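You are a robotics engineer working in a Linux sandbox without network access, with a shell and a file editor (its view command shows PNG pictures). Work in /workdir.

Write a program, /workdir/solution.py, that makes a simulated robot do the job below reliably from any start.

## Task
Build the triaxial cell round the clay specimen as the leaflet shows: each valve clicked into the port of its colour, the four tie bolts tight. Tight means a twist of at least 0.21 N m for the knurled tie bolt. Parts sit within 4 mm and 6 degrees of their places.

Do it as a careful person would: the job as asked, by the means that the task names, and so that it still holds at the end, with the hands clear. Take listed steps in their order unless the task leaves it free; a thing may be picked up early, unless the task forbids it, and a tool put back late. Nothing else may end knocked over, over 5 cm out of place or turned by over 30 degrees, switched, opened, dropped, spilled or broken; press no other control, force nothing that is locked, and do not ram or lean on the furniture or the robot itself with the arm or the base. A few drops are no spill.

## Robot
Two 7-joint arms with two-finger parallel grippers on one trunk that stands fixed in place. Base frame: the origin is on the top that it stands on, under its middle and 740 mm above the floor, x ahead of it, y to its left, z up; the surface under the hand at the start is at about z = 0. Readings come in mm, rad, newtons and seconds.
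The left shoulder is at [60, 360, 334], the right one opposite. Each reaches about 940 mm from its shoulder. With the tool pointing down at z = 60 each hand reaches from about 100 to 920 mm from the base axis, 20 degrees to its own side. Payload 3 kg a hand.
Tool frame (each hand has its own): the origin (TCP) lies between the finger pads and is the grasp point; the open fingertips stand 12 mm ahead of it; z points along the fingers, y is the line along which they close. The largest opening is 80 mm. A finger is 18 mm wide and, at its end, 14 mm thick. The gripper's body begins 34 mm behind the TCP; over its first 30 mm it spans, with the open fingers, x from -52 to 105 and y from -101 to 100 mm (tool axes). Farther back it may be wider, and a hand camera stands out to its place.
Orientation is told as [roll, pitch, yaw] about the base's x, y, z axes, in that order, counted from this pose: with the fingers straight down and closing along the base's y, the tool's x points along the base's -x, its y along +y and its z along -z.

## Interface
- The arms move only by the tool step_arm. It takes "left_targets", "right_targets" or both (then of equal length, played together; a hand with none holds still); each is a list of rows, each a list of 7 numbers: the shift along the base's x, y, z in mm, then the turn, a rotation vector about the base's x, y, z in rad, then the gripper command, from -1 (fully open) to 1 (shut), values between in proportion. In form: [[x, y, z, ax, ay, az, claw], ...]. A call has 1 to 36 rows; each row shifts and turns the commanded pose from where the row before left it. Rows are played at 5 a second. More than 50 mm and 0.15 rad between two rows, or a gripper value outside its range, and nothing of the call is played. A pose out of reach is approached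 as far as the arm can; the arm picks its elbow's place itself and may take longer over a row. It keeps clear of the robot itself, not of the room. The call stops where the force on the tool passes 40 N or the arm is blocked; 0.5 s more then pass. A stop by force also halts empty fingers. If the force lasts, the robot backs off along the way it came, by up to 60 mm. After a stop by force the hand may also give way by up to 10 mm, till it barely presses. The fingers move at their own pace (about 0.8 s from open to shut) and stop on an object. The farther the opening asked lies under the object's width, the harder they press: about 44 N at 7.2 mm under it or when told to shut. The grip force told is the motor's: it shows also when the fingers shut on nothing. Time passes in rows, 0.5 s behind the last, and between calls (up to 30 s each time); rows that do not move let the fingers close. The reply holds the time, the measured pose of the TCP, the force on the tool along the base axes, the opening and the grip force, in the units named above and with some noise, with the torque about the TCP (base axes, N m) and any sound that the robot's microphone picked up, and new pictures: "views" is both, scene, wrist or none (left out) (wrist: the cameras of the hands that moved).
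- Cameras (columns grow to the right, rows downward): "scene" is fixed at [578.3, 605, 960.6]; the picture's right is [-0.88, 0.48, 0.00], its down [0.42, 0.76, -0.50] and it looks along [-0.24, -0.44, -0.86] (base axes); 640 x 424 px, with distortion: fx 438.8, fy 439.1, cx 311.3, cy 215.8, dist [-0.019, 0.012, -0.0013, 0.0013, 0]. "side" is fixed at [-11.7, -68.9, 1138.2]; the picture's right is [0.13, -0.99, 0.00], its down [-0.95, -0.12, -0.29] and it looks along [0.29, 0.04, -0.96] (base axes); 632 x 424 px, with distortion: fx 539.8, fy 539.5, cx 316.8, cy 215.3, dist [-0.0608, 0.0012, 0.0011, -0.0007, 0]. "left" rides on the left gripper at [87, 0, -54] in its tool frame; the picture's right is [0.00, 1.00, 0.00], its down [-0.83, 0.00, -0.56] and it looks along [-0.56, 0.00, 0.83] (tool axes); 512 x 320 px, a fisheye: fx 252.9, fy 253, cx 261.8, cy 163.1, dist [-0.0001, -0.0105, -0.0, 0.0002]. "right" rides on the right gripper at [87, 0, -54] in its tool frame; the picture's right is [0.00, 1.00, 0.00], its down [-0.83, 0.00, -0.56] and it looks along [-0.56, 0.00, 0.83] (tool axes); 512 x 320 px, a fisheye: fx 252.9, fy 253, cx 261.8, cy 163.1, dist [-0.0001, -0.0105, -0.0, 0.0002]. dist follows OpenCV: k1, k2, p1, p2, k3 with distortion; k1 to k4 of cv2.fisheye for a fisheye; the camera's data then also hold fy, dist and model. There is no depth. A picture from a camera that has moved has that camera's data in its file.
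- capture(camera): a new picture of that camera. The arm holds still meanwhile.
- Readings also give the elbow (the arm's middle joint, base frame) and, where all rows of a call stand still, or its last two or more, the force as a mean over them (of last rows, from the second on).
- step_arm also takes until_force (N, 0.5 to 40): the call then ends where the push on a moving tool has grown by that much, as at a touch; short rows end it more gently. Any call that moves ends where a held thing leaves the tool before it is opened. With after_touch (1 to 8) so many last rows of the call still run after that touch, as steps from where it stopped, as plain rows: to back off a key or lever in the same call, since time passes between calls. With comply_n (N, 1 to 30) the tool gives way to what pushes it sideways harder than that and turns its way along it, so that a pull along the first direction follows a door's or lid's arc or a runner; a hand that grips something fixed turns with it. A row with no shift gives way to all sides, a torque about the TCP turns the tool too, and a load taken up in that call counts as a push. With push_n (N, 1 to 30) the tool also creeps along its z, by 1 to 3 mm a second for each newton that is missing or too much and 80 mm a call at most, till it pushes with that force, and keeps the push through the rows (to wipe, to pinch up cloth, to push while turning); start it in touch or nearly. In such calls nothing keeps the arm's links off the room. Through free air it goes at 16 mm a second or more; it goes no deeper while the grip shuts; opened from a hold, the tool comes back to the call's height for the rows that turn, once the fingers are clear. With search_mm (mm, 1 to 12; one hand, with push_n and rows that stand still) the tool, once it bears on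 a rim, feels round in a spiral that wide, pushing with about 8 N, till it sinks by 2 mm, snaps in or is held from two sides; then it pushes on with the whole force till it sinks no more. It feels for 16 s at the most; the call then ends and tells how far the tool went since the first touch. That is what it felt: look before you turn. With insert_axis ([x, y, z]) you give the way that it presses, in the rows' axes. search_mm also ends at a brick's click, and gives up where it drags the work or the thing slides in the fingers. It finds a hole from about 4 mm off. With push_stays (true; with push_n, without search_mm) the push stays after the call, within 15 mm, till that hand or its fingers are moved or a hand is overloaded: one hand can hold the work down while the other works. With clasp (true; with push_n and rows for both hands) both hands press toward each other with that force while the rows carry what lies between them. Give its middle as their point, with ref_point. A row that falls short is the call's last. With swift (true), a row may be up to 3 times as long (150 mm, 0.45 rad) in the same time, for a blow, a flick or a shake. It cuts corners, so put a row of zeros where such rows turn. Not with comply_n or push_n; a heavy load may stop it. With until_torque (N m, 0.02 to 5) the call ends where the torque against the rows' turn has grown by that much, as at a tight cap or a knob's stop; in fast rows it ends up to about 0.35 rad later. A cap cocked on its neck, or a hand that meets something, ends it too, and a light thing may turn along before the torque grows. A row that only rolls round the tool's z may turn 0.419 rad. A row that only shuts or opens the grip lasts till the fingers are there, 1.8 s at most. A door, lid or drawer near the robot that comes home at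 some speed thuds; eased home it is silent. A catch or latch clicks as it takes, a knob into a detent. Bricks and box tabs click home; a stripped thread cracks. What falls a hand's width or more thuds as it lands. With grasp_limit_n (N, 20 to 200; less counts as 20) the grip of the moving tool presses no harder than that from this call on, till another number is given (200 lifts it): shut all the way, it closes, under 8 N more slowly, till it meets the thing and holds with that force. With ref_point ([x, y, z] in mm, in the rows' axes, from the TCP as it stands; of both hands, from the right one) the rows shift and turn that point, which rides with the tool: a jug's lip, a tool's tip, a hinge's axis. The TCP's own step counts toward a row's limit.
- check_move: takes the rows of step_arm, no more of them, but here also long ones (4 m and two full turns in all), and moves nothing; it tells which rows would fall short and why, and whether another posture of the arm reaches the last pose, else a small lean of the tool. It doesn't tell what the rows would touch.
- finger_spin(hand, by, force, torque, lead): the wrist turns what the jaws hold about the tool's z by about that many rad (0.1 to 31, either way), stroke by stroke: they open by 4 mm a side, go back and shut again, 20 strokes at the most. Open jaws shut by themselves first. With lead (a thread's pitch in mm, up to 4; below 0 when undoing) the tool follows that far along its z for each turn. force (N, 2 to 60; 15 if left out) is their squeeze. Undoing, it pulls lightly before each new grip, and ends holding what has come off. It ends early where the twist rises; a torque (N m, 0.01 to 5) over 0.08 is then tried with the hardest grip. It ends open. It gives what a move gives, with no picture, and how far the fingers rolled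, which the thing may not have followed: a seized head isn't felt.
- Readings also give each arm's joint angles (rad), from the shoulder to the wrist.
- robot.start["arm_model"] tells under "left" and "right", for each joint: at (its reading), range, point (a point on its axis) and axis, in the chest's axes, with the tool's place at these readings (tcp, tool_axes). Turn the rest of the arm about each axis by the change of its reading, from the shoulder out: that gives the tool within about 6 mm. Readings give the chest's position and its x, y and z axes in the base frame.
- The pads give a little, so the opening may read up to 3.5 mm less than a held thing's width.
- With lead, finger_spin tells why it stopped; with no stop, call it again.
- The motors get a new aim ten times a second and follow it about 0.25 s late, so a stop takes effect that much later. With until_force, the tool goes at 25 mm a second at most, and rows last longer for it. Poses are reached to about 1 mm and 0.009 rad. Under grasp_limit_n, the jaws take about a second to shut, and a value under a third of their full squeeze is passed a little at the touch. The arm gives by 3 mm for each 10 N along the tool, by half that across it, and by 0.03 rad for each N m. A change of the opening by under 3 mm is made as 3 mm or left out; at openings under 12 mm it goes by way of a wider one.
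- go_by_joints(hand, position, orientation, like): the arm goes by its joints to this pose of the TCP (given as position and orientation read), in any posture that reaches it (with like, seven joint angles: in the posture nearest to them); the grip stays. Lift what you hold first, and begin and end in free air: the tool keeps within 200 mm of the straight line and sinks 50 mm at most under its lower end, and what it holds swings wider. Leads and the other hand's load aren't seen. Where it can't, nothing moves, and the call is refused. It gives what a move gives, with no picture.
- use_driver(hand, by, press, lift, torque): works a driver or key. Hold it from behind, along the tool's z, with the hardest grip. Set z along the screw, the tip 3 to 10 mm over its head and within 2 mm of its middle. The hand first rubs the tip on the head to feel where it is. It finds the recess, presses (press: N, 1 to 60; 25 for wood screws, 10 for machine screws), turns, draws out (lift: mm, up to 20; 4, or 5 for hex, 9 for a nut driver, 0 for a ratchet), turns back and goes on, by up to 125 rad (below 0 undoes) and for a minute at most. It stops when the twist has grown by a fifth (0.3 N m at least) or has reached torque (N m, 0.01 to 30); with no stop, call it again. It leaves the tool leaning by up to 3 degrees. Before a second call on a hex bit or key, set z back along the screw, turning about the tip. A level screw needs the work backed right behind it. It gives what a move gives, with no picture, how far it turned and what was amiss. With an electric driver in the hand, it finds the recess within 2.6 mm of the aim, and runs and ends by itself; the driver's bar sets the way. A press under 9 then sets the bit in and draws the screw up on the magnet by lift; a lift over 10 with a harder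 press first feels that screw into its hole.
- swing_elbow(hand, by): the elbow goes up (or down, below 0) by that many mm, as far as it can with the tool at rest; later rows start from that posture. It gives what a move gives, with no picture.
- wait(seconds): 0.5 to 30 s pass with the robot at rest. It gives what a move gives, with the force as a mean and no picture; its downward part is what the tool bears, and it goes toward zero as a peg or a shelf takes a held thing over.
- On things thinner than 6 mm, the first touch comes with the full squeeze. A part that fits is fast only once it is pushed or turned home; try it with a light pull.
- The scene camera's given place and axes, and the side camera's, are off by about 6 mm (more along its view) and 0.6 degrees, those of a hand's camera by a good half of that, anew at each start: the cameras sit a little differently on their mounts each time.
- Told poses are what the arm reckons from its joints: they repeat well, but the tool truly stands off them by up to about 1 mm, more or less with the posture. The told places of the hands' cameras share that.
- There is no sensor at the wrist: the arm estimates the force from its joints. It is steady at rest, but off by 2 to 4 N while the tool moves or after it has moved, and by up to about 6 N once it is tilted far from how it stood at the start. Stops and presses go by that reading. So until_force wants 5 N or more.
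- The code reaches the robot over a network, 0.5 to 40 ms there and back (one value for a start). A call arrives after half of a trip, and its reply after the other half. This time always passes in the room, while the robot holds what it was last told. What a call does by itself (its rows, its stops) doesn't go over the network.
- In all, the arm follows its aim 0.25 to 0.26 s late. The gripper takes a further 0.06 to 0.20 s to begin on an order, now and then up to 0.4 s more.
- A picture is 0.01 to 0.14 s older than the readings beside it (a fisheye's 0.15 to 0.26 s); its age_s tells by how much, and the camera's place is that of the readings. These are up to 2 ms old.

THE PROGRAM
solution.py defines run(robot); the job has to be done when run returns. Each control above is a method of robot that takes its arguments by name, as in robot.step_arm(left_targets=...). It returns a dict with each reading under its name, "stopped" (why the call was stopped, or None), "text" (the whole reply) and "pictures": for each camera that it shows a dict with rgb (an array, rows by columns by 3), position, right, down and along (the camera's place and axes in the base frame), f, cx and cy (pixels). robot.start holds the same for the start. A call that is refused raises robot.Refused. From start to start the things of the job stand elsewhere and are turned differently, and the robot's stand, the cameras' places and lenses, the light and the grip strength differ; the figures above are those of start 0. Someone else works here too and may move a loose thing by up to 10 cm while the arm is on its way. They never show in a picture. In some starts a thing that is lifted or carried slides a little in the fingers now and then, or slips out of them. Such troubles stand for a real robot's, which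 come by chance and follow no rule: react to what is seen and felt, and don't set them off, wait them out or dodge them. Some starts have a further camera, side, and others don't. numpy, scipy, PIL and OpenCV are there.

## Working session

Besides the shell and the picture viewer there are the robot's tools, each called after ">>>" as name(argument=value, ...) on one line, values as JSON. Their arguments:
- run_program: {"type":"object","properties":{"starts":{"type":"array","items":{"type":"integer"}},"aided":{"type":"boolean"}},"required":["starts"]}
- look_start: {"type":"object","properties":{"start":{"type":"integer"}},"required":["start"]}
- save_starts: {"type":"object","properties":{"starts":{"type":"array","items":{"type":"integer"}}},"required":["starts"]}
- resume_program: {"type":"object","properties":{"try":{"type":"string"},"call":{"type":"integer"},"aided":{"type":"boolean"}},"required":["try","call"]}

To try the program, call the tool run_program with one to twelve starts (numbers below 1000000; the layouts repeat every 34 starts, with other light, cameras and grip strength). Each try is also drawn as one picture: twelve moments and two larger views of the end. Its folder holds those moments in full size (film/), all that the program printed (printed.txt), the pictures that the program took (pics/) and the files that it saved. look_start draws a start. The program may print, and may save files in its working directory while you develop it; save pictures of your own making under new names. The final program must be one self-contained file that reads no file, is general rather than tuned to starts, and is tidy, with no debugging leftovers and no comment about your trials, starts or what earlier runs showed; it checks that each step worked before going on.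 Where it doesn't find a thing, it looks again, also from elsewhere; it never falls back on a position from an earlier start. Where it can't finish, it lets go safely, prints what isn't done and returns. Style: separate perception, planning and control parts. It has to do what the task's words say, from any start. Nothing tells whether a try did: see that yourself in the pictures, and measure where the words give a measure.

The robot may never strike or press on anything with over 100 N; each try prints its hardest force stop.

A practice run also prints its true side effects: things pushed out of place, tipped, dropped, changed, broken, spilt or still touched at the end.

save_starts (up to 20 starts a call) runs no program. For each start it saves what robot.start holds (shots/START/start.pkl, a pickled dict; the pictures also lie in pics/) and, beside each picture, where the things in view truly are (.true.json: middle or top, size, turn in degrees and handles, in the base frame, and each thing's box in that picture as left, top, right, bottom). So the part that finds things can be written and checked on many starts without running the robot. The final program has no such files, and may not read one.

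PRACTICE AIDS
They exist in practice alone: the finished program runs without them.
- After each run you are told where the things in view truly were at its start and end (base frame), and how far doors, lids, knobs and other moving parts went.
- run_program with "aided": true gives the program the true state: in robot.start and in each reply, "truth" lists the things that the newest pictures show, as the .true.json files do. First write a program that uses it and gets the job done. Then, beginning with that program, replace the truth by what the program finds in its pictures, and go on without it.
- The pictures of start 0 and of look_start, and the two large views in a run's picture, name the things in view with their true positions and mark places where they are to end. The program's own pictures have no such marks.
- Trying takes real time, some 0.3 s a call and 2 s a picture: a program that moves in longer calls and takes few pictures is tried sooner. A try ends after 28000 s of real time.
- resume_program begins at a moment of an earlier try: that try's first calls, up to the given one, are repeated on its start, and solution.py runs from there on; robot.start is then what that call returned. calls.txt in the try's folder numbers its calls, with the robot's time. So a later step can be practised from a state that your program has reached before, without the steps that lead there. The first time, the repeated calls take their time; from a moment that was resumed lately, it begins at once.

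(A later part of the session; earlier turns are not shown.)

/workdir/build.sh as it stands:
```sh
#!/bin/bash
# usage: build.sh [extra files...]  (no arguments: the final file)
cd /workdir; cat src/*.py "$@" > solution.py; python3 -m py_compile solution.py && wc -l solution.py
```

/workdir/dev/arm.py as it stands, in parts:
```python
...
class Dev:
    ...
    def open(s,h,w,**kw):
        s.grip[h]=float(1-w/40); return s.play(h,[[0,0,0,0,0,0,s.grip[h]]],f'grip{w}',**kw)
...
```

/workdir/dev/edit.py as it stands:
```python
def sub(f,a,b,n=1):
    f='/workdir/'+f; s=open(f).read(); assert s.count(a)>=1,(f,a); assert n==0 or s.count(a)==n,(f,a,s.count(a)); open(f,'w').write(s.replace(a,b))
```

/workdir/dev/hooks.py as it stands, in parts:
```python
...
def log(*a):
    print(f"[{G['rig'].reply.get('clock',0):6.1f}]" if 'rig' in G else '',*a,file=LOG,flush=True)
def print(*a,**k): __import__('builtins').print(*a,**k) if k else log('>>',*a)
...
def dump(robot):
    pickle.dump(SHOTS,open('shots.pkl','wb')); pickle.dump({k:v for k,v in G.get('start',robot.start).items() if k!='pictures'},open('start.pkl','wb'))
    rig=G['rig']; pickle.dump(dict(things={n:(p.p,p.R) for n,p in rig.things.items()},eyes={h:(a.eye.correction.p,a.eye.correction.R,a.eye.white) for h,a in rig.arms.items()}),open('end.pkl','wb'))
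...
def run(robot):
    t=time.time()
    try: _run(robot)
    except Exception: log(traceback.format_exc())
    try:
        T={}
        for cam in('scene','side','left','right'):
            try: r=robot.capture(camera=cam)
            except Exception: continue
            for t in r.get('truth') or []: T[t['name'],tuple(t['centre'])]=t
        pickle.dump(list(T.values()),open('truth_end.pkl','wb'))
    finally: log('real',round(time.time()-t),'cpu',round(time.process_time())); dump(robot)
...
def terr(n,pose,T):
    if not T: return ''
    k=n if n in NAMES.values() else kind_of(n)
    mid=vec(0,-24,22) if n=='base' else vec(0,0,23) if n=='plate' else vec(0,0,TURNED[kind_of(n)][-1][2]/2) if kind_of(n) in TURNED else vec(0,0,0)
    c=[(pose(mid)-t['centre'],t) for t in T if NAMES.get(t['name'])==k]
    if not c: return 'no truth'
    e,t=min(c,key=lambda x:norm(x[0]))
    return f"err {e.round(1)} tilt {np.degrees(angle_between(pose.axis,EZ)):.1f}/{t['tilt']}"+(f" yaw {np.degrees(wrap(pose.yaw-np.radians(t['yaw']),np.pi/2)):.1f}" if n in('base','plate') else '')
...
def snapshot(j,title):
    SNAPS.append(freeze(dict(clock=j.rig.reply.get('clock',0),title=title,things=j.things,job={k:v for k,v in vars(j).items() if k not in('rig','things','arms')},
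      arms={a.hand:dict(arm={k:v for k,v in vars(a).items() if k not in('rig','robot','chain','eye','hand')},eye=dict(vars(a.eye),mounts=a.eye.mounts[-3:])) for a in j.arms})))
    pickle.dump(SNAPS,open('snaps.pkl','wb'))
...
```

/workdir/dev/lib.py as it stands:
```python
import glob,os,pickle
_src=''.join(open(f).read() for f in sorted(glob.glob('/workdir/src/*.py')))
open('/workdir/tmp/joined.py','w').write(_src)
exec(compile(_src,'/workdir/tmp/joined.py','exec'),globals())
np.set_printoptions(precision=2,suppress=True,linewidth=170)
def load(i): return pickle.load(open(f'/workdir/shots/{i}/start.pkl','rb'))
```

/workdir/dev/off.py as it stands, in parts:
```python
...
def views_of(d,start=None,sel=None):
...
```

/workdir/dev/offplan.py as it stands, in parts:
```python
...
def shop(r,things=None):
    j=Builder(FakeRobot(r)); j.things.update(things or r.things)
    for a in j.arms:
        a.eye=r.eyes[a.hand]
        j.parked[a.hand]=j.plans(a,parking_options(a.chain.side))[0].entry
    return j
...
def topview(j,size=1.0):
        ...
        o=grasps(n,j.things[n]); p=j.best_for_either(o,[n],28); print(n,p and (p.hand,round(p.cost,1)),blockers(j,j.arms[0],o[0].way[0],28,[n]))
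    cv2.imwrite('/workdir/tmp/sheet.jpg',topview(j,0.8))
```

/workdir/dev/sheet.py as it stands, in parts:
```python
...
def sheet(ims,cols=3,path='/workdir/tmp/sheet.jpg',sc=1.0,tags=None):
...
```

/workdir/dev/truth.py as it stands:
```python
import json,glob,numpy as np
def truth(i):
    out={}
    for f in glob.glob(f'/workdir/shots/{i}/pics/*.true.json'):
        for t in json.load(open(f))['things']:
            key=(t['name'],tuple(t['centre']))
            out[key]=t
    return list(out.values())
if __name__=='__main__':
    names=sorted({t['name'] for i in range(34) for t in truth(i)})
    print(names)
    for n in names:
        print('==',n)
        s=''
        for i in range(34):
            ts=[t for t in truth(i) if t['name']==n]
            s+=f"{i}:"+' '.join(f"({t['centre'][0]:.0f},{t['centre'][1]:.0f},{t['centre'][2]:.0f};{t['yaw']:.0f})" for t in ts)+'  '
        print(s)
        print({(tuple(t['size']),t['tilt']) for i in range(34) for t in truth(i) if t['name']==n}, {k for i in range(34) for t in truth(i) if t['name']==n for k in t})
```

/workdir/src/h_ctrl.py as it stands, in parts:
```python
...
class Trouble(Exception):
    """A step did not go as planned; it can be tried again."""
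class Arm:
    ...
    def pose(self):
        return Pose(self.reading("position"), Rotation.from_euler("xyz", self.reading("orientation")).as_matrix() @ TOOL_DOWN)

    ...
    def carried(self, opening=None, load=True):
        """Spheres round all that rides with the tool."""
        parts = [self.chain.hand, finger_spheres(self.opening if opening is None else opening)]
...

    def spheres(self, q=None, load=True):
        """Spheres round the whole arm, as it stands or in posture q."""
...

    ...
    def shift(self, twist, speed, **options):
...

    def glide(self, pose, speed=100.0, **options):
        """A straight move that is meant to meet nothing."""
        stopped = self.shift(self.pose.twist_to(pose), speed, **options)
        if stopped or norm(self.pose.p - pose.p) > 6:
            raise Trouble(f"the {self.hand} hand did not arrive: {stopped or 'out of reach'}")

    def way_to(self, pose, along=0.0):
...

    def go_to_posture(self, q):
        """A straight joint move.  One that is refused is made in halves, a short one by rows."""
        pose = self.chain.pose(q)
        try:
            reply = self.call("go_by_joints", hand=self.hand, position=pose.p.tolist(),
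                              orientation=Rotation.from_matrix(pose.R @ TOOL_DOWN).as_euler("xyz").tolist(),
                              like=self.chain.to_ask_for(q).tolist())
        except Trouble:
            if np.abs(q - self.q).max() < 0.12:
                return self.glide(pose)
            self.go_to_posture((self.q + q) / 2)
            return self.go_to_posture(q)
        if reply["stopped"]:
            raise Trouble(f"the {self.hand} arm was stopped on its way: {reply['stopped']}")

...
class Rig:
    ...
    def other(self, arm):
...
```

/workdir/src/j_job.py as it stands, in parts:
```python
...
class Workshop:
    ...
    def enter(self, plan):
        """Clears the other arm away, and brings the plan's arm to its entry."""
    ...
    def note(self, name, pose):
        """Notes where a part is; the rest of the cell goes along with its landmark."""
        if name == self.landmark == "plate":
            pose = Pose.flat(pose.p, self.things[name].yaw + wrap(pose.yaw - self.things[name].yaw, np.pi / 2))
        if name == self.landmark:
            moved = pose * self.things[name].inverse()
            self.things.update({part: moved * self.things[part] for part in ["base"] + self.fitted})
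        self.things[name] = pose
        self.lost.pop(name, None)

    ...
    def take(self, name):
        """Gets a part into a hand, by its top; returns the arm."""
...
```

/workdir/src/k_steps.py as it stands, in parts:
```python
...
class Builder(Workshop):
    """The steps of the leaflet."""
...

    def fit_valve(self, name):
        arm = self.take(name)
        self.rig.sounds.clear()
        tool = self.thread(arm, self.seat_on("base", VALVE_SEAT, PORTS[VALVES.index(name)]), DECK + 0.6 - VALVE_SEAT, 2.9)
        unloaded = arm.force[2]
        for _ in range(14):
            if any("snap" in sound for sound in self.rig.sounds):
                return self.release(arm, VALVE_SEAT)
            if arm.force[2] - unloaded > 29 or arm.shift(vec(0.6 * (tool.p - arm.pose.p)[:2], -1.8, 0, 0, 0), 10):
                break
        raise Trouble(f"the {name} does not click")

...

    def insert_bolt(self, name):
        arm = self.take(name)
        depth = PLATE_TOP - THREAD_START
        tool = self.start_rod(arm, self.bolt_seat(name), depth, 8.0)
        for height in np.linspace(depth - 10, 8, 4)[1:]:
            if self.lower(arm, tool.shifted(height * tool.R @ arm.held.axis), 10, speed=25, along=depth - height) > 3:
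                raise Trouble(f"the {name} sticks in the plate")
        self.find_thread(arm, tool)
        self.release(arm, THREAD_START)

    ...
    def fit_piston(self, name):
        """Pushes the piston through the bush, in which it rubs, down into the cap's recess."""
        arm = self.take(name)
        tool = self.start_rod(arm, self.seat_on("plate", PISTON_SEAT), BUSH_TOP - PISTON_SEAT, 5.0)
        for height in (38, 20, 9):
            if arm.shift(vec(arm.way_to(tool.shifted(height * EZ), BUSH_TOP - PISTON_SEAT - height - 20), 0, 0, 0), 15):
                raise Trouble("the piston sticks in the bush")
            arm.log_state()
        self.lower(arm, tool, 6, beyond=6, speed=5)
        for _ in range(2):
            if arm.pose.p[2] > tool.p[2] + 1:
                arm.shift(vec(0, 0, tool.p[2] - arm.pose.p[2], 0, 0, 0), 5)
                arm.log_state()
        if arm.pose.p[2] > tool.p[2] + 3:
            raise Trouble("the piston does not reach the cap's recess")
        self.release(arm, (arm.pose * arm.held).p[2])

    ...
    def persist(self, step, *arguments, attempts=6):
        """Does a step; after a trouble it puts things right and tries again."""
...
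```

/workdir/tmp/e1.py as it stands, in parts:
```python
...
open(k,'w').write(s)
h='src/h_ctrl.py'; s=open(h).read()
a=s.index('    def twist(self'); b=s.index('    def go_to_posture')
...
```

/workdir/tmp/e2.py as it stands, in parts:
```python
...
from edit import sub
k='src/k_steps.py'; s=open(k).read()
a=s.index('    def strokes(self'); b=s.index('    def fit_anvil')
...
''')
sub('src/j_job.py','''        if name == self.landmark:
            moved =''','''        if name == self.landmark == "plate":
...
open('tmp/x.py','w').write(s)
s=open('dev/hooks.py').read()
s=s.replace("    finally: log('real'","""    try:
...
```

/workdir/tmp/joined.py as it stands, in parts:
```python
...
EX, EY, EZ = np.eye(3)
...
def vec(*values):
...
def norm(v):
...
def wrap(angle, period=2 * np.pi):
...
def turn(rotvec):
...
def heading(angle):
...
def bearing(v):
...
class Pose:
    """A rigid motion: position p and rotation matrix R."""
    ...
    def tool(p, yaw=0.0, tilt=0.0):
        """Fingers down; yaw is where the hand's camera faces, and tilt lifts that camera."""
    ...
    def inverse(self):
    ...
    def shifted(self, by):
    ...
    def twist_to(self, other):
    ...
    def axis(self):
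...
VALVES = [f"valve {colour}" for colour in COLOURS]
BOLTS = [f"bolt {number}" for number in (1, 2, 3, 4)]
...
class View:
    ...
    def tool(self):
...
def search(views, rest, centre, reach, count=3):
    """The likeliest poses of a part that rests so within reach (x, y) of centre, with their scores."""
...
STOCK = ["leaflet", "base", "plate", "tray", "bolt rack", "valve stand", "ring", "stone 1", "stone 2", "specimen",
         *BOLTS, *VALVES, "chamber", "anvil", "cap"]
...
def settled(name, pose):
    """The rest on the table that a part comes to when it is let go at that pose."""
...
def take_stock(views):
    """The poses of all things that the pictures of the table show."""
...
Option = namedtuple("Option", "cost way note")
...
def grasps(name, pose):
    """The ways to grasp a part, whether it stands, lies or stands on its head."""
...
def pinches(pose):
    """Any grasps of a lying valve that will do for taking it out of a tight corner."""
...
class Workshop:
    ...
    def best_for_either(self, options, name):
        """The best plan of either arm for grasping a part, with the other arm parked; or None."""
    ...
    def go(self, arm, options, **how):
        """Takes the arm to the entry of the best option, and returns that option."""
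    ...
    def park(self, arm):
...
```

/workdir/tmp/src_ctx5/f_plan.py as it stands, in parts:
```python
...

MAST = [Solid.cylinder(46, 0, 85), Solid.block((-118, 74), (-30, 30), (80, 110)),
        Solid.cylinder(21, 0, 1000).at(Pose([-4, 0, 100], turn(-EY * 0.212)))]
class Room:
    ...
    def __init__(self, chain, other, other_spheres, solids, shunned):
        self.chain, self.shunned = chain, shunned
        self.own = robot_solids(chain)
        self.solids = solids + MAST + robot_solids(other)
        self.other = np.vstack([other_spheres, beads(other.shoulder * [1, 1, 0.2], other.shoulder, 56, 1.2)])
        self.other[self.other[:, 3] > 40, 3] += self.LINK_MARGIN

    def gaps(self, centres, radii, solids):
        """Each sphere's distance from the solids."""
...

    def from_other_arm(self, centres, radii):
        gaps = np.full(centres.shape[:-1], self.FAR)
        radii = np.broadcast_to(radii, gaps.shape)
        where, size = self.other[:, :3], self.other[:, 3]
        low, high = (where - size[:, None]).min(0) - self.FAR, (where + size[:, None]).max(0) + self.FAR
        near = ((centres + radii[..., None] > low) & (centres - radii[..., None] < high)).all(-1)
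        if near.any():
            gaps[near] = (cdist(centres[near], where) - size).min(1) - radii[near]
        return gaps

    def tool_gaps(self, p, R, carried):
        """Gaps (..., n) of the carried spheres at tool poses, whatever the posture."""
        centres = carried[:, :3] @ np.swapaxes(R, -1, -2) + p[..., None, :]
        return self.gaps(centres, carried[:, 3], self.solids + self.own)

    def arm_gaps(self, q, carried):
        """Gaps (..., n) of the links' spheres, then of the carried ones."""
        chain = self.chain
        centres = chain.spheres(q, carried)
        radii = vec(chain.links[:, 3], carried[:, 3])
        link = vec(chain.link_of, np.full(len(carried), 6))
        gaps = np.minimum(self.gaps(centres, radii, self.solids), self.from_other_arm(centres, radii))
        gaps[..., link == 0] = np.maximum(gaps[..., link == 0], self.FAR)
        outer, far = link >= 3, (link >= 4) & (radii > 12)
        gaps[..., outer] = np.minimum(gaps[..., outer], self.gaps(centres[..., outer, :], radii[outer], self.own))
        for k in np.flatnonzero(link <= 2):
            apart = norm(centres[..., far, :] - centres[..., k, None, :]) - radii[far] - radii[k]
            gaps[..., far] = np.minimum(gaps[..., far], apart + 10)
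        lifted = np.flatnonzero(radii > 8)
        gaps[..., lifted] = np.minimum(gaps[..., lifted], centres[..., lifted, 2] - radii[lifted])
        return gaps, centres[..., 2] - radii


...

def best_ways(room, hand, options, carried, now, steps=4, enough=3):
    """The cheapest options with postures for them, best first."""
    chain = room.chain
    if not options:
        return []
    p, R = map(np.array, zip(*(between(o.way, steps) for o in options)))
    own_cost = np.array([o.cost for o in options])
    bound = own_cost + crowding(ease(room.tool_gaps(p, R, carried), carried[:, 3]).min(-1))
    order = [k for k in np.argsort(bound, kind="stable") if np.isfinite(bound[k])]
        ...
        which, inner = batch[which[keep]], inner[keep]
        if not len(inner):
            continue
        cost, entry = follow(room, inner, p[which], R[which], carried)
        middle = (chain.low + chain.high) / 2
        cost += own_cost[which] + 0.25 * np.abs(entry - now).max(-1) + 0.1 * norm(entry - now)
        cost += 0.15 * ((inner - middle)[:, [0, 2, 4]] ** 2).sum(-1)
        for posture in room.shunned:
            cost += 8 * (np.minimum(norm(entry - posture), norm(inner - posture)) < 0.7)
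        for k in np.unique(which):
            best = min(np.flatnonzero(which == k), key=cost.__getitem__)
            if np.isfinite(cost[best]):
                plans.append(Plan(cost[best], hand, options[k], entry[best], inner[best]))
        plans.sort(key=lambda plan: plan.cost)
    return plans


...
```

```bash
cd /workdir/dev; pkill -f mem.log; cat > /tmp/e.py <<'E'
import sys; sys.path.insert(0,'/workdir/dev')
from edit import sub
sub('dev/hooks.py',"for t in r.get('truth') or []: T[t['name'],tuple(t['centre'])]=t","for x in r.get('truth') or []: T[x['name'],tuple(x['centre'])]=x")
sub('src/h_ctrl.py','''        """A straight move that is meant to meet nothing."""
        stopped = self.shift(self.pose.twist_to(pose), speed, **options)
        if stopped or norm(self.pose.p - pose.p) > 6:
            raise Trouble(f"the {self.hand} hand did not arrive: {stopped or 'out of reach'}")
''','''        """A straight move that is meant to meet nothing.  After a push, the first try falls short."""
        for _ in range(2):
            stopped = self.shift(self.pose.twist_to(pose), speed, **options)
            if stopped:
                raise Trouble(f"the {self.hand} hand was stopped: {stopped}")
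            if norm(self.pose.p - pose.p) < 5:
                return
        raise Trouble(f"the {self.hand} hand does not get there")
''')
sub('src/h_ctrl.py','def go_to_posture(self, q):','def go_to_posture(self, q, halvings=4):')
sub('src/h_ctrl.py','''            self.go_to_posture((self.q + q) / 2)
            return self.go_to_posture(q)
''','''            if not halvings:
                raise
            self.go_to_posture((self.q + q) / 2, halvings - 1)
            return self.go_to_posture(q, halvings - 1)
''')
sub('src/f_plan.py','''MAST = [''','''def keep_out(chain):
    """Spheres round an arm's foot, which the robot does not let a hand enter."""
    return np.array([vec(chain.shoulder[:2], z, 103) for z in (73, 102, 131)])


MAST = [''')
sub('src/f_plan.py','''        self.other[self.other[:, 3] > 40, 3] += self.LINK_MARGIN
''','''        self.other[self.other[:, 3] > 40, 3] += self.LINK_MARGIN
        self.feet = [keep_out(chain), keep_out(other)]
''')
sub('src/f_plan.py','''    def from_other_arm(self, centres, radii):
        gaps = np.full(centres.shape[:-1], self.FAR)
        radii = np.broadcast_to(radii, gaps.shape)
        where, size = self.other[:, :3], self.other[:, 3]
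        low, high = (where - size[:, None]).min(0) - self.FAR, (where + size[:, None]).max(0) + self.FAR
        near = ((centres + radii[..., None] > low) & (centres - radii[..., None] < high)).all(-1)
        if near.any():
            gaps[near] = (cdist(centres[near], where) - size).min(1) - radii[near]
        return gaps
''','''    def from_spheres(self, centres, radii, groups):
        """Each sphere's distance from groups of other spheres."""
        gaps = np.full(centres.shape[:-1], self.FAR)
        radii = np.broadcast_to(radii, gaps.shape)
        for group in groups:
            where, size = group[:, :3], group[:, 3]
            low, high = (where - size[:, None]).min(0) - self.FAR, (where + size[:, None]).max(0) + self.FAR
            near = ((centres + radii[..., None] > low) & (centres - radii[..., None] < high)).all(-1)
            if near.any():
                gaps[near] = np.minimum(gaps[near], (cdist(centres[near], where) - size).min(1) - radii[near])
        return gaps
''')
sub('src/f_plan.py','''        return self.gaps(centres, carried[:, 3], self.solids + self.own)
''','''        return np.minimum(self.gaps(centres, carried[:, 3], self.solids + self.own),
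                          self.from_spheres(centres, carried[:, 3], self.feet))
''')
sub('src/f_plan.py','self.from_other_arm(centres, radii))','self.from_spheres(centres, radii, [self.other, *self.feet]))')
sub('src/f_plan.py','''            cost += 8 * (np.minimum(norm(entry - posture), norm(inner - posture)) < 0.7)
''','''            cost += 8 * (np.minimum(norm(entry - posture), norm(inner - posture)) < 0.7)
            cost += 4 * same_pose(chain.pose(posture), p[which], R[which]).any(-1)
''')
sub('src/f_plan.py','''def best_ways(''','''def same_pose(pose, p, R):
    return (norm(p - pose.p) < 12) & (np.abs(R - pose.R).max((-1, -2)) < 0.12)


def best_ways(''')
sub('src/k_steps.py','''    def fit_valve(self, name):
        arm = self.take(name)
''','''    def fit_valve(self, name):
        if name in self.fitted:
            return
        arm = self.take(name)
''')
sub('src/k_steps.py','''    def insert_bolt(self, name):
        arm = self.take(name)
''','''    def insert_bolt(self, name):
        if name in self.fitted:
            return
        arm = self.take(name)
''')
sub('src/k_steps.py','''recess."""
        arm = self.take(name)
''','''recess."""
        if name in self.fitted:
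            return
        arm = self.take(name)
''')
sub('src/j_job.py','''for part in ["base"] + self.fitted})''','''for part in ["base"] + self.fitted if part in self.things})''')
E
python3 /tmp/e.py; cd /workdir; cat > tmp/survey.py <<'E'
def _run(robot):
    j=Builder(robot); j.persist(j.get_bearings); snapshot(j,'end')
    T={}
    for s in SHOTS:
        for x in s['truth'] or []: T[x['name'],tuple(x['centre'])]=x
    for n,p in j.things.items(): log('stock',n,p.p.round(),terr(n,p,list(T.values())))
    log('missing',[n for n in STOCK if n not in j.things])
E
./build.sh dev/hooks.py tmp/x.py tmp/survey.py; df -h /workdir | tail -1; du -sh runs; free -m
```

```text
2581 solution.py
/dev/vda        252G  2.4G   79G   3% /
940M	runs
               total        used        free      shared  buff/cache   available
Mem:            3984         336        3570          13         303        3648
Swap:              0           0           0
```

```bash
cd /workdir/dev; cat > layouts.py <<'E'
from offplan import *
from truth import truth
def snaps(pat):
    d=sorted(glob.glob('/workdir/runs/'+pat))[-1]; return pickle.load(open(d+'/snaps.pkl','rb'))
def things_of(s): return {n:Pose(*t[1:]) for n,t in s['things'].items()}
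if __name__=='__main__':
    for k in (1,2,3,5):
        T=things_of(snaps(f'026_start{k}')[1])
        print(k,{n:(p.p.round().tolist(),round(np.degrees(p.yaw))) for n,p in T.items() if n in('leaflet','tray','valve stand','bolt rack','base')})
        for a,bs in(('tray',['ring','stone 1','stone 2']),('bolt rack',BOLTS+['piston'])): print('  ',[(T[a].inverse()*T[b]).p.round().tolist() for b in bs])
        print('  ',[(np.degrees(bearing(T[v].axis)).round(),T[v].axis[2].round(2),[t['yaw'] for t in truth(k) if t['name']==v.split()[1]+' valve']) for v in VALVES])
E
python3 layouts.py
```

```text
1 {'leaflet': ([522.0, 134.0, 0.0], -1), 'base': ([402.0, 206.0, 0.0], 5), 'tray': ([255.0, 406.0, 0.0], -90), 'bolt rack': ([419.0, -148.0, 0.0], 0), 'valve stand': ([245.0, -53.0, 0.0], -90)}
   [[-69.0, 0.0, 17.0], [25.0, -0.0, 17.0], [96.0, -0.0, 17.0]]
   [[50.0, -0.0, 6.0], [-0.0, 0.0, 6.0], [-50.0, 0.0, 6.0], [99.0, 0.0, 6.0], [-100.0, 0.0, 6.0]]
   [(np.float64(-44.0), np.float64(0.09), [64.0]), (np.float64(9.0), np.float64(0.09), [114.0]), (np.float64(174.0), np.float64(0.09), [-79.0]), (np.float64(122.0), np.float64(0.09), [-132.0])]
2 {'leaflet': ([532.0, 23.0, 0.0], 0), 'base': ([355.0, 38.0, 0.0], -89), 'tray': ([209.0, 284.0, 0.0], 82), 'bolt rack': ([415.0, -388.0, 0.0], 4), 'valve stand': ([245.0, -205.0, 0.0], -90)}
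   [[70.0, -0.0, 17.0], [-95.0, -0.0, 17.0], [-25.0, -0.0, 17.0]]
   [[100.0, 1.0, 6.0], [0.0, -2.0, 6.0], [-50.0, -2.0, 6.0], [50.0, -2.0, 6.0], [-100.0, 0.0, 6.0]]
   [(np.float64(-18.0), np.float64(0.09), [-126.0]), (np.float64(67.0), np.float64(0.09), [-41.0]), (np.float64(54.0), np.float64(0.09), [-57.0]), (np.float64(-79.0), np.float64(0.09), [171.0])]
3 {'leaflet': ([534.0, -36.0, 0.0], 1), 'base': ([393.0, -62.0, 0.0], -89), 'tray': ([166.0, 166.0, 0.0], -72), 'bolt rack': ([414.0, -441.0, 0.0], 13), 'valve stand': ([245.0, -256.0, 0.0], -90)}
   [[-70.0, 0.0, 17.0], [25.0, -0.0, 17.0], [96.0, -0.0, 17.0]]
   [[-50.0, -1.0, 6.0], [50.0, -1.0, 6.0], [100.0, -0.0, 6.0], [0.0, -1.0, 6.0], [-100.0, 0.0, 6.0]]
   [(np.float64(16.0), np.float64(0.09), [-95.0]), (np.float64(7.0), np.float64(0.09), [112.0]), (np.float64(-41.0), np.float64(0.09), [64.0]), (np.float64(75.0), np.float64(0.09), [-176.0])]
5 {'leaflet': ([537.0, 48.0, 0.0], 0), 'base': ([338.0, 37.0, 0.0], -95), 'tray': ([260.0, 339.0, 0.0], -81), 'bolt rack': ([336.0, -346.0, 0.0], 5), 'valve stand': ([256.0, -180.0, 0.0], -86)}
   [[-70.0, 1.0, 17.0], [95.0, -0.0, 17.0], [25.0, -0.0, 17.0]]
   [[101.0, 0.0, 6.0], [51.0, -0.0, 6.0], [1.0, -0.0, 6.0], [-49.0, -0.0, 6.0], [-100.0, 0.0, 6.0]]
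   [(np.float64(-139.0), np.float64(0.09), [135.0]), (np.float64(-5.0), np.float64(0.09), [101.0]), (np.float64(-84.0), np.float64(0.09), [25.0]), (np.float64(87.0), np.float64(0.09), [-166.0])]
```

```bash
cd /workdir/dev; cat > t_near2.py <<'E'
from layouts import *
import time
r=Run('023_start28'); j=shop(r); j.things.clear()
for n,p in(('anvil',(171,-359)),('anvil',(186,-295)),('anvil',(99,-40)),('anvil',(59,-137)),('specimen',(179,351)),('specimen',(140,267)),('specimen',(98,232)),('specimen',(65,78)),('specimen',(23,105)),('stone 1',(194,378,17)),('stone 1',(188,308,17)),('ring',(186,425,17))):
    pose=Pose(vec(p,0)[:3]); j.things[n]=pose; t=time.time()
    pl=j.best_for_either(grasps(n,pose),n); del j.things[n]
    print(n,p,pl and (pl.hand,round(pl.cost,1),round(pl.option.cost,1)),round(time.time()-t,1))
for p in((141,-448),(177,-385),(167,295),(164,-286),(165,-284),(185,-324),(159,-261),(158,-250)):
    s=[]
    for b in range(0,360,45):
        pose=settled('valve red',Pose(vec(p,9),turn(EZ*np.radians(b))@turn(EY*1.48))); pose=pose.shifted((vec(p,0)-pose(23.5*EZ))*[1,1,0]); j.things['valve red']=pose
        a=j.best_for_either(grasps('valve red',pose),'valve red'); c=j.best_for_either(pinches(pose),'valve red') if not a or a.cost>7 else None
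        s.append(f"{b}:{a and round(a.cost,1)}/{c and round(c.cost,1)}")
    print(p,*s)
E
python3 t_near2.py
```

```text
anvil (171, -359) None 0.1
anvil (186, -295) ('left', np.float64(5.4), 3.2) 0.2
anvil (99, -40) ('right', np.float64(12.4), 3.2) 0.1
anvil (59, -137) ('left', np.float64(1.3), 0.0) 0.2
specimen (179, 351) None 0.1
specimen (140, 267) None 0.1
specimen (98, 232) ('right', np.float64(7.2), 4.0) 0.4
specimen (65, 78) ('right', np.float64(2.7), 2.0) 0.2
specimen (23, 105) ('right', np.float64(4.2), 2.0) 0.3
stone 1 (194, 378, 17) None 0.0
stone 1 (188, 308, 17) None 0.0
ring (186, 425, 17) None 0.1
(141, -448) 0:None/18.8 45:None/None 90:None/None 135:None/16.4 180:None/None 225:None/None 270:None/16.7 315:None/13.0
(177, -385) 0:None/12.1 45:None/None 90:None/None 135:None/17.4 180:None/16.0 225:None/None 270:None/None 315:None/13.6
(167, 295) 0:None/8.0 45:None/None 90:None/15.3 135:None/8.5 180:None/9.3 225:None/None 270:None/13.0 315:None/6.6
(164, -286) 0:None/7.2 45:None/5.2 90:None/9.4 135:None/None 180:None/8.2 225:None/6.2 270:None/10.9 315:None/None
(165, -284) 0:None/6.2 45:None/5.0 90:None/8.2 135:None/None 180:None/7.4 225:None/5.6 270:None/9.1 315:None/None
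(185, -324) 0:None/7.2 45:None/5.4 90:None/12.0 135:None/11.9 180:None/7.8 225:None/6.4 270:None/13.4 315:None/11.2
(159, -261) 0:None/5.2 45:None/3.5 90:None/5.2 135:None/3.8 180:None/5.6 225:None/4.2 270:None/5.8 315:None/3.8
(158, -250) 0:None/4.2 45:None/2.9 90:None/3.8 135:None/3.0 180:12.4/4.2 225:12.6/3.3 270:None/4.5 315:None/3.0
```

```bash
cd /workdir; cat > tmp/probe.py <<'E'
import pickle
def run(robot):
    j=Builder(robot); rig=j.rig; out=[]; j.things['unseen']=Pose()
    def probe(arm,poses,c):
        rows=[];cur=arm.pose
        for p in poses: rows.append([*map(float,cur.twist_to(p)),c]); cur=p
        try: r=robot.check_move(**{arm.hand+'_targets':rows})
        except robot.Refused as e: return 'REF '+str(e)
        return r['text']
    for hand,base,az in(('left',(60,-360),0.7),('left',(60,-360),0.0),('left',(60,360),0.0),('left',(60,360),-0.7),('right',(60,360),-0.2)):
      arm=rig.arms[hand]
      for rel0 in(np.pi,0):
        try:
            j.park(rig.other(arm))
            way=[Pose.tool(vec(base,40)+170*heading(az),az+rel0,0.4 if rel0==0 else -0.4),Pose.tool(vec(base,330)+260*heading(az),az+rel0)]
            j.go(arm,[Option(0,way,None)],without=['unseen'])
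        except Trouble as t: print(hand,base,az,rel0,t); continue
        for z,d,tilt,c in itertools.product((14,30,62),(0,0.3,-0.3,0.6,-0.6),(0,.15,.3,.45,.6,.75,.9),(-0.3,)):
            yaw=az+rel0+d; tilt=tilt if rel0==0 else -tilt
            far=Pose.tool(vec(base,z)+240*heading(az),yaw,tilt); near=Pose.tool(vec(base,z)+30*heading(az),yaw,tilt)
            t=probe(arm,[far.shifted(vec(0,0,120)),far,near],c); out.append((hand,base,az,z,yaw,tilt,t))
    pickle.dump(out,open('probe.pkl','wb'))
E
./build.sh tmp/probe.py
```

```text
2440 solution.py
```

>>> run_program(starts=[0])

```text
start 0: the program ran to its end; ended at 23 s after 326 calls; force stops 0; side effects: none; picture: runs/030_start0/film.png
truly, at the start (base frame, mm): cell base middle [312.0, 41.0, 22.0], turned 92.0 degrees; porous stone middle [258.0, 288.0, 20.0], turned -94.0 degrees; porous stone middle [253.0, 218.0, 20.0], turned -94.0 degrees; clay specimen middle [13.0, 217.0, 38.0], turned 38.0 degrees; specimen top cap middle [485.0, 466.0, 11.0], turned -168.0 degrees; seal ring middle [265.0, 382.0, 20.0], turned -94.0 degrees; clear chamber middle [392.0, 354.0, 70.0], turned -70.0 degrees; top plate middle [399.0, -118.0, 23.0], turned -88.0 degrees; loading piston middle [253.0, -305.0, 64.0], turned -92.0 degrees; piston anvil middle [426.0, -206.0, 11.0], turned -95.0 degrees; red valve middle [164.0, -286.0, 9.0], turned -72.0 degrees; blue valve middle [469.0, 92.0, 9.0], turned 80.0 degrees; green valve middle [296.0, -385.0, 9.0], turned -49.0 degrees; yellow valve middle [499.0, -2.0, 9.0], turned -63.0 degrees; knurled tie bolt middle [303.0, -307.0, 102.0], turned -92.0 degrees; knurled tie bolt middle [353.0, -308.0, 102.0], turned -92.0 degrees
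truly, at the end (base frame, mm): cell base middle [312.0, 41.0, 22.0], turned 92.0 degrees; porous stone middle [258.0, 288.0, 20.0], turned -94.0 degrees; porous stone middle [253.0, 218.0, 20.0], turned -94.0 degrees; clay specimen middle [13.0, 217.0, 38.0], turned 38.0 degrees; specimen top cap middle [485.0, 466.0, 11.0], turned -168.0 degrees; seal ring middle [265.0, 382.0, 20.0], turned -94.0 degrees; clear chamber middle [392.0, 354.0, 70.0], turned -70.0 degrees; top plate middle [399.0, -118.0, 23.0], turned -88.0 degrees; loading piston middle [253.0, -305.0, 64.0], turned -92.0 degrees; piston anvil middle [426.0, -206.0, 11.0], turned -95.0 degrees; red valve middle [164.0, -286.0, 9.0], turned -72.0 degrees; blue valve middle [469.0, 92.0, 9.0], turned 80.0 degrees; green valve middle [296.0, -385.0, 9.0], turned -49.0 degrees; yellow valve middle [499.0, -2.0, 9.0], turned -63.0 degrees; knurled tie bolt middle [303.0, -307.0, 102.0], turned -92.0 degrees; knurled tie bolt middle [353.0, -308.0, 102.0], turned -92.0 degrees
left (60, -360) 0.7 0 the left hand has no room
left (60, -360) 0.0 0 the left hand has no room
left (60, 360) 0.0 3.141592653589793 the left hand has no room
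left (60, 360) 0.0 0 the left hand has no room
left (60, 360) -0.7 3.141592653589793 the left hand has no room
left (60, 360) -0.7 0 the left hand has no room
right (60, 360) -0.2 0 the right hand has no room
```

```bash
cd /workdir/dev; cat > t_body2.py <<'E'
from lib import *
import re,collections
out=pickle.load(open('/workdir/runs/030_start0/probe.pkl','rb'))
T=collections.defaultdict(dict)
for hand,base,az,z,yaw,tilt,t in out:
    m=re.search(r"short: row 3 \(row 3: (.*?); short by ([\d.]+) mm and ([\d.]+)",t)
    T[(round(wrap(yaw-az+1)-1,1),z,hand[0],base[1],az)][abs(tilt)]=(f"{30+float(m[2]):4.0f}"+(' ' if 'body' in m[1] else 'j')) if m else '   - '
for k in sorted(T):
    if k[0] in(-3.1,0.0) or k[1]==14 and k[0] in (-2.8,-3.4,-2.5): print(str(k).ljust(44),*T[k].values())
E
python3 t_body2.py | sed 's/np.float64//'
```

```text
(-3.4, 14, 'l', -360, 0.0)                    157   151   142     -     -     -     - 
(-3.4, 14, 'l', -360, 0.7)                    159   152   144   135   126   115   105 
(-3.4, 14, 'r', 360, -0.2)                    157   151   143   134   124   115   105 
(-3.1, 14, 'l', -360, 0.0)                    155   148   140   131     -     -     - 
(-3.1, 14, 'l', -360, 0.7)                    157   149   142   132   122   111   102 
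(-3.1, 14, 'r', 360, -0.2)                    156   148   140   131   121   111   101 
(-3.1, 30, 'l', -360, 0.0)                    155   148   140   131     -     -     - 
(-3.1, 30, 'l', -360, 0.7)                    157j  149   142   132   122   111   109 
(-3.1, 30, 'r', 360, -0.2)                    156   148   140   131   121   111   107 
(-3.1, 62, 'l', -360, 0.0)                    182j  164j  140j  131     -     -     - 
(-3.1, 62, 'l', -360, 0.7)                    170j  149   142   132   122   111j  113 
(-3.1, 62, 'r', 360, -0.2)                    163j  148   140   131   121   111   111 
(-2.8, 14, 'l', -360, 0.0)                    157   151   143   134   124   114   105 
(-2.8, 14, 'l', -360, 0.7)                    159   152   144   135   126   115   105 
(-2.8, 14, 'r', 360, -0.2)                    157   151   143   134   124   114     - 
(-2.5, 14, 'l', -360, 0.0)                    152   147   142   135   127   122   118 
(-2.5, 14, 'l', -360, 0.7)                    155   149   143   136   128   121   118 
(-2.5, 14, 'r', 360, -0.2)                    160   149   143   135     -     -     - 
```

```bash
cd /workdir/dev; cat > t_near3.py <<'E'
from layouts import *
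r=Run('023_start28'); j=shop(r); ims=[]
def from_survey(pat):
    V,T=views_of(sorted(glob.glob('/workdir/runs/'+pat))[-1]); return take_stock(V)
L={}
for k in(1,2,3,46,5,6,7,8): L[k%34]=things_of(snaps(f'026_start{k}')[1])
for k in(34,38,44,45,59): L[k%34]=from_survey(f'016_start{k}')
pickle.dump({k:{n:(p.p,p.R) for n,p in T.items()} for k,T in L.items()},open('/workdir/tmp/layouts.pkl','wb'))
for k in(12,25,10,1):
    j.things.clear(); j.things.update(L[k]); im=topview(j,0.8)[150:,150:-100]; cv2.putText(im,str(k),(10,30),0,1,(0,0,0)); ims.append(cv2.resize(im,None,fx=0.9,fy=0.9))
cv2.imwrite('/workdir/tmp/sheet.jpg',np.vstack([np.hstack(ims[:2]),np.hstack(ims[2:])]))
E
python3 t_near3.py
```

```text
(no output)
```

View /workdir/tmp/sheet.jpg

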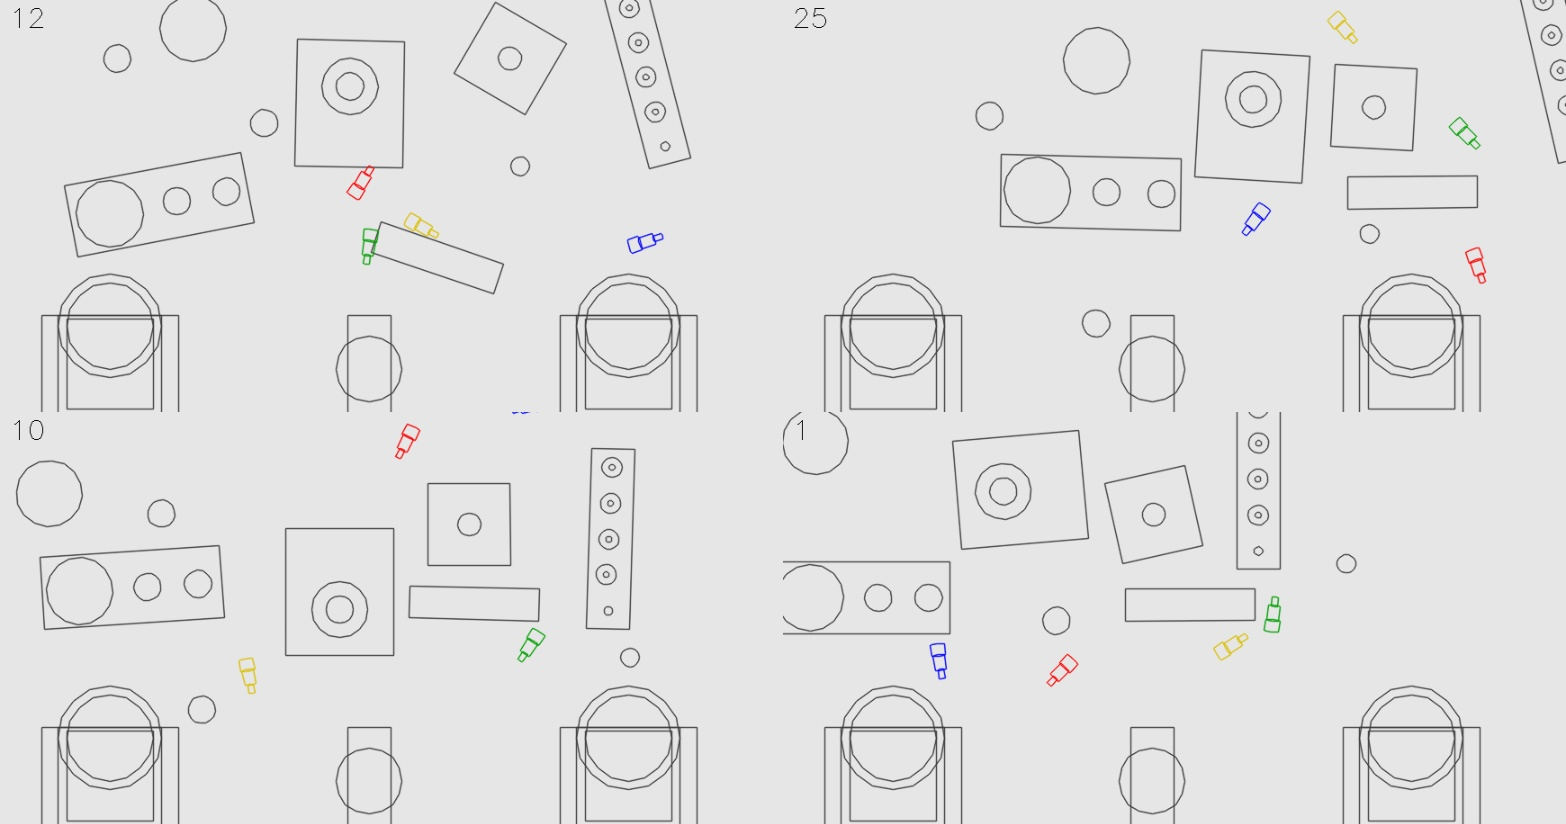

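```bash
cd /workdir/dev; sed -n 1,165p ../src/d2_looks.py | grep -n -E "Rest|rests|LOOKS|^    \"" | cut -c1-220 | head -40
```

```text
20:    """Points along level circles (radius, centre) and straight lines, with their directions."""
37:Rest = namedtuple("Rest", "pose swing clues")
41:    """A part's edges, for measuring its pose, and its rests, the usual one first, for searching."""
43:    def __init__(self, rests, rims=(), walls=(), lines=(), least=0.55):
44:        self.rests, self.rims, self.walls, self.lines, self.least = rests, list(rims), walls, list(lines), least
62:    return Rest(Pose(height * EZ), swing, clues)
71:    return Rest(Pose(radius * EZ - bottom * R[2, 2] * EZ - top / 2 * R[0, 2] * EX, R), np.pi, [*clues, edges])
76:    return Rest(Pose(top * EZ, turn(EY * np.pi)), 0.0, [*clues, edge_clue([(radius, bottom)], spacing=4)])
80:    """Clues to a section of a round part that lies on its side."""
159:LOOKS = make_looks()
163:    return LOOKS.get(name) or LOOKS.get(kind_of(name))
```

```bash
cd /workdir/dev; sed -n 56,158p ../src/d2_looks.py
```

```text
def edge_clue(rims=(), lines=(), spacing=8):
    return ("edge", *trace(rims, lines, spacing))


def upright(clues, height=0.0, swing=0.0):
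    return Rest(Pose(height * EZ), swing, clues)


def on_its_side(kind, clues=(), slope=0.0):
    sections = TURNED[kind]
    radius, bottom, top = sections[-1]
    sides = [(vec(0, s * r, a), vec(0, s * r, b)) for r, a, b in sections for s in (1, -1)]
    edges = edge_clue(lines=sides + [(vec(0, -radius, top), vec(0, radius, top))], spacing=max(top / 12, 4))
    R = turn(EY * (np.pi / 2 - slope))
    return Rest(Pose(radius * EZ - bottom * R[2, 2] * EZ - top / 2 * R[0, 2] * EX, R), np.pi, [*clues, edges])


def on_its_head(kind, clues=()):
    radius, bottom, top = TURNED[kind][-1]
    return Rest(Pose(top * EZ, turn(EY * np.pi)), 0.0, [*clues, edge_clue([(radius, bottom)], spacing=4)])


def painted(paint, radius, bottom, top):
    """Clues to a section of a round part that lies on its side."""
    along = np.linspace(bottom, top, 5)[[2, 1, 3]]
    return [(paint, grid(0, (0, -0.6 * radius, 0.6 * radius), along)),
            ("not " + paint, np.vstack([grid(0, (-radius - 7, radius + 7), along[1:]), grid(0, (-6, 6), top + 7)]))]


def valve_look(colour):
    head, beside = painted(colour, *TURNED["valve"][-1])
    body = ("yellow", grid(0, (-4, 4), (16, 22, 28)))
    lying = on_its_side("valve", [head, body, (beside[0], np.vstack([beside[1], grid(0, 0, (2, 6))]))], np.radians(5))
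    upended = on_its_head("valve", [(colour, circle(8.5, 36, 8)), ("yellow", circle(6, 13, 6)), (beside[0], circle(22, 40, 8))])
    return Look([lying, upended], [(8, 47), (9.8, 45), (9.8, 32), (8, 11.8), (2.5, 0)], [(4, 3, 12), (8, 12, 32), (9.8, 32, 45)])


def block_look(kind, holes, patches):
    edges = box_edges(SHAPES[kind][0])
    return Look([upright([("wood", patches), edge_clue(lines=edges[4:], spacing=15)], swing=np.pi / 2)], holes, lines=edges)


def leaflet_look():
    sides = [LEAFLET_FACE([a, b]) for a, b in outline((0, 297), (-210, 210), 0)]
    margin = LEAFLET_FACE(np.vstack([grid(8, (0, -100, 100), 0), grid((12, 90), (-203, 203), 0)]))
    beside = np.vstack([grid(-14, (0, -100, 100, -200, 200), 0), LEAFLET_FACE(grid((12, 60), (-230, 230), 0))])
    clues = [("paper", margin), ("not paper", beside), edge_clue(lines=sides[3:], spacing=25),
             edge_clue(lines=sides[::2], spacing=20)]
    return Look([upright(clues, swing=0.6)], lines=sides, least=0.45)


def base_look():
    deck = box_edges(SHAPES["base"][0])
    discs = [(13.7, p + 0.6 * EZ) for p in PORTS]
    holes = [(4.1, p + DECK * EZ) for p in BOLT_HOLES]
    clues = [(colour, p + circle(10, 0, 6)) for colour, p in zip(COLOURS, PORTS)]
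    clues += [edge_clue(discs + holes), edge_clue(lines=deck[4:], spacing=15)]
    return Look([upright(clues, swing=np.pi)], discs + holes + [(4.2, p + 0.5 * EZ) for p in PORTS], lines=deck)


def plate_look():
    face = box_edges(SHAPES["plate"][0])[4:]
    holes = [(4.6, p + PLATE_FACE * EZ) for p in BOLT_HOLES]
    clues = [("blue", circle(38, PLATE_FACE, 8)), ("not blue", circle(8, 40, 4)),
             edge_clue(lines=face, spacing=12), edge_clue(holes + [(16, 46)])]
    return Look([upright(clues, swing=np.pi)], holes + [(16, 46), (7.1, 46), (16, PLATE_FACE)], [(16, PLATE_FACE, 46)], face)


def make_looks():
    ring = [("red", circle(43, 3, 16)), ("not red", circle(31, 3, 8)), edge_clue([(46.5, 3), (39.5, 3)])]
    stone = [("cream", circle(12, 6, 6)), ("not cream", circle(28, 6, 8)), edge_clue([(19, 6.4)], spacing=5)]
    specimen = [("brown", circle(12, 70, 6)), ("brown", circle(12, 8, 6)), edge_clue([(19, 76)], spacing=5)]
    cap = [edge_clue([(19, 21)], spacing=6), edge_clue([(8.85, 21)], spacing=4), ("grey", circle(13, 21, 6))]
    chamber = [edge_clue([(46, z)], spacing=12) for z in (115.7, 25, 140)]
    bolt = [("yellow", circle(8, 185, 6)), edge_clue([(14, 191)], spacing=4)]
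    anvil = [("dark", circle(7, 16, 6)), ("not dark", circle(28, 11, 8))]
    return {
        "base": base_look(),
        "plate": plate_look(),
        "leaflet": leaflet_look(),
        "tray": block_look("tray", [], grid((0, -10, 115, -115), (40, -40), 8)),
        "valve stand": block_look("valve stand", [(4.8, p) for p in grid((-57, -19, 19, 57), 0, 22)],
                                  grid((0, -78, 78), (13, -13), 22)),
        "bolt rack": block_look("bolt rack", [], grid((0, -115, 115, 60, -60), (20, -20), 50)),
        **{f"valve {colour}": valve_look(colour) for colour in COLOURS},
        "ring": Look([upright(ring, 17), upright(ring)], [(46.5, 4.7), (39.9, 4.7)]),
        "stone": Look([upright(stone, 17), upright(stone)], [(19, 6.4), (19, 0)]),
        "specimen": Look([upright(specimen), on_its_side("specimen", painted("brown", 19, 0, 76))],
                         [(19, 76), (19, 0)], [(19, 0, 76)]),
        "cap": Look([upright(cap), on_its_head("cap", cap[2:]), on_its_side("cap")],
                    [(19, 21), (8.85, 21), (19, 0)], [(19, 0, 21)]),
        "chamber": Look([upright(chamber)], [(46, z) for z in (0, 25, 35.5, 105.7, 115.7, 140)], [(46, 0, 140)], least=0.4),
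        "bolt": Look([upright(bolt, 6), on_its_side("bolt", painted("yellow", 13, 171, 191), 0.06)],
                     [(13.75, 191), (13.75, 175)], [(13.75, 175, 191), (4, 0, 167)]),
        "piston": Look([upright([edge_clue([(5.5, 114.5)], spacing=2)], 6), on_its_side("piston")],
                       [(4.5, 115), (6, 113.5)], [(6, 3, 113)]),
        "anvil": Look([upright(anvil + [edge_clue([(12.5, 20)], spacing=4)]), on_its_head("anvil", anvil),
                       on_its_side("anvil", painted("dark", 13, 0, 22))],
                      [(13, 0), (13, 19.5), (10.5, 22)], [(13, 0, 19.5)]),
    }
```

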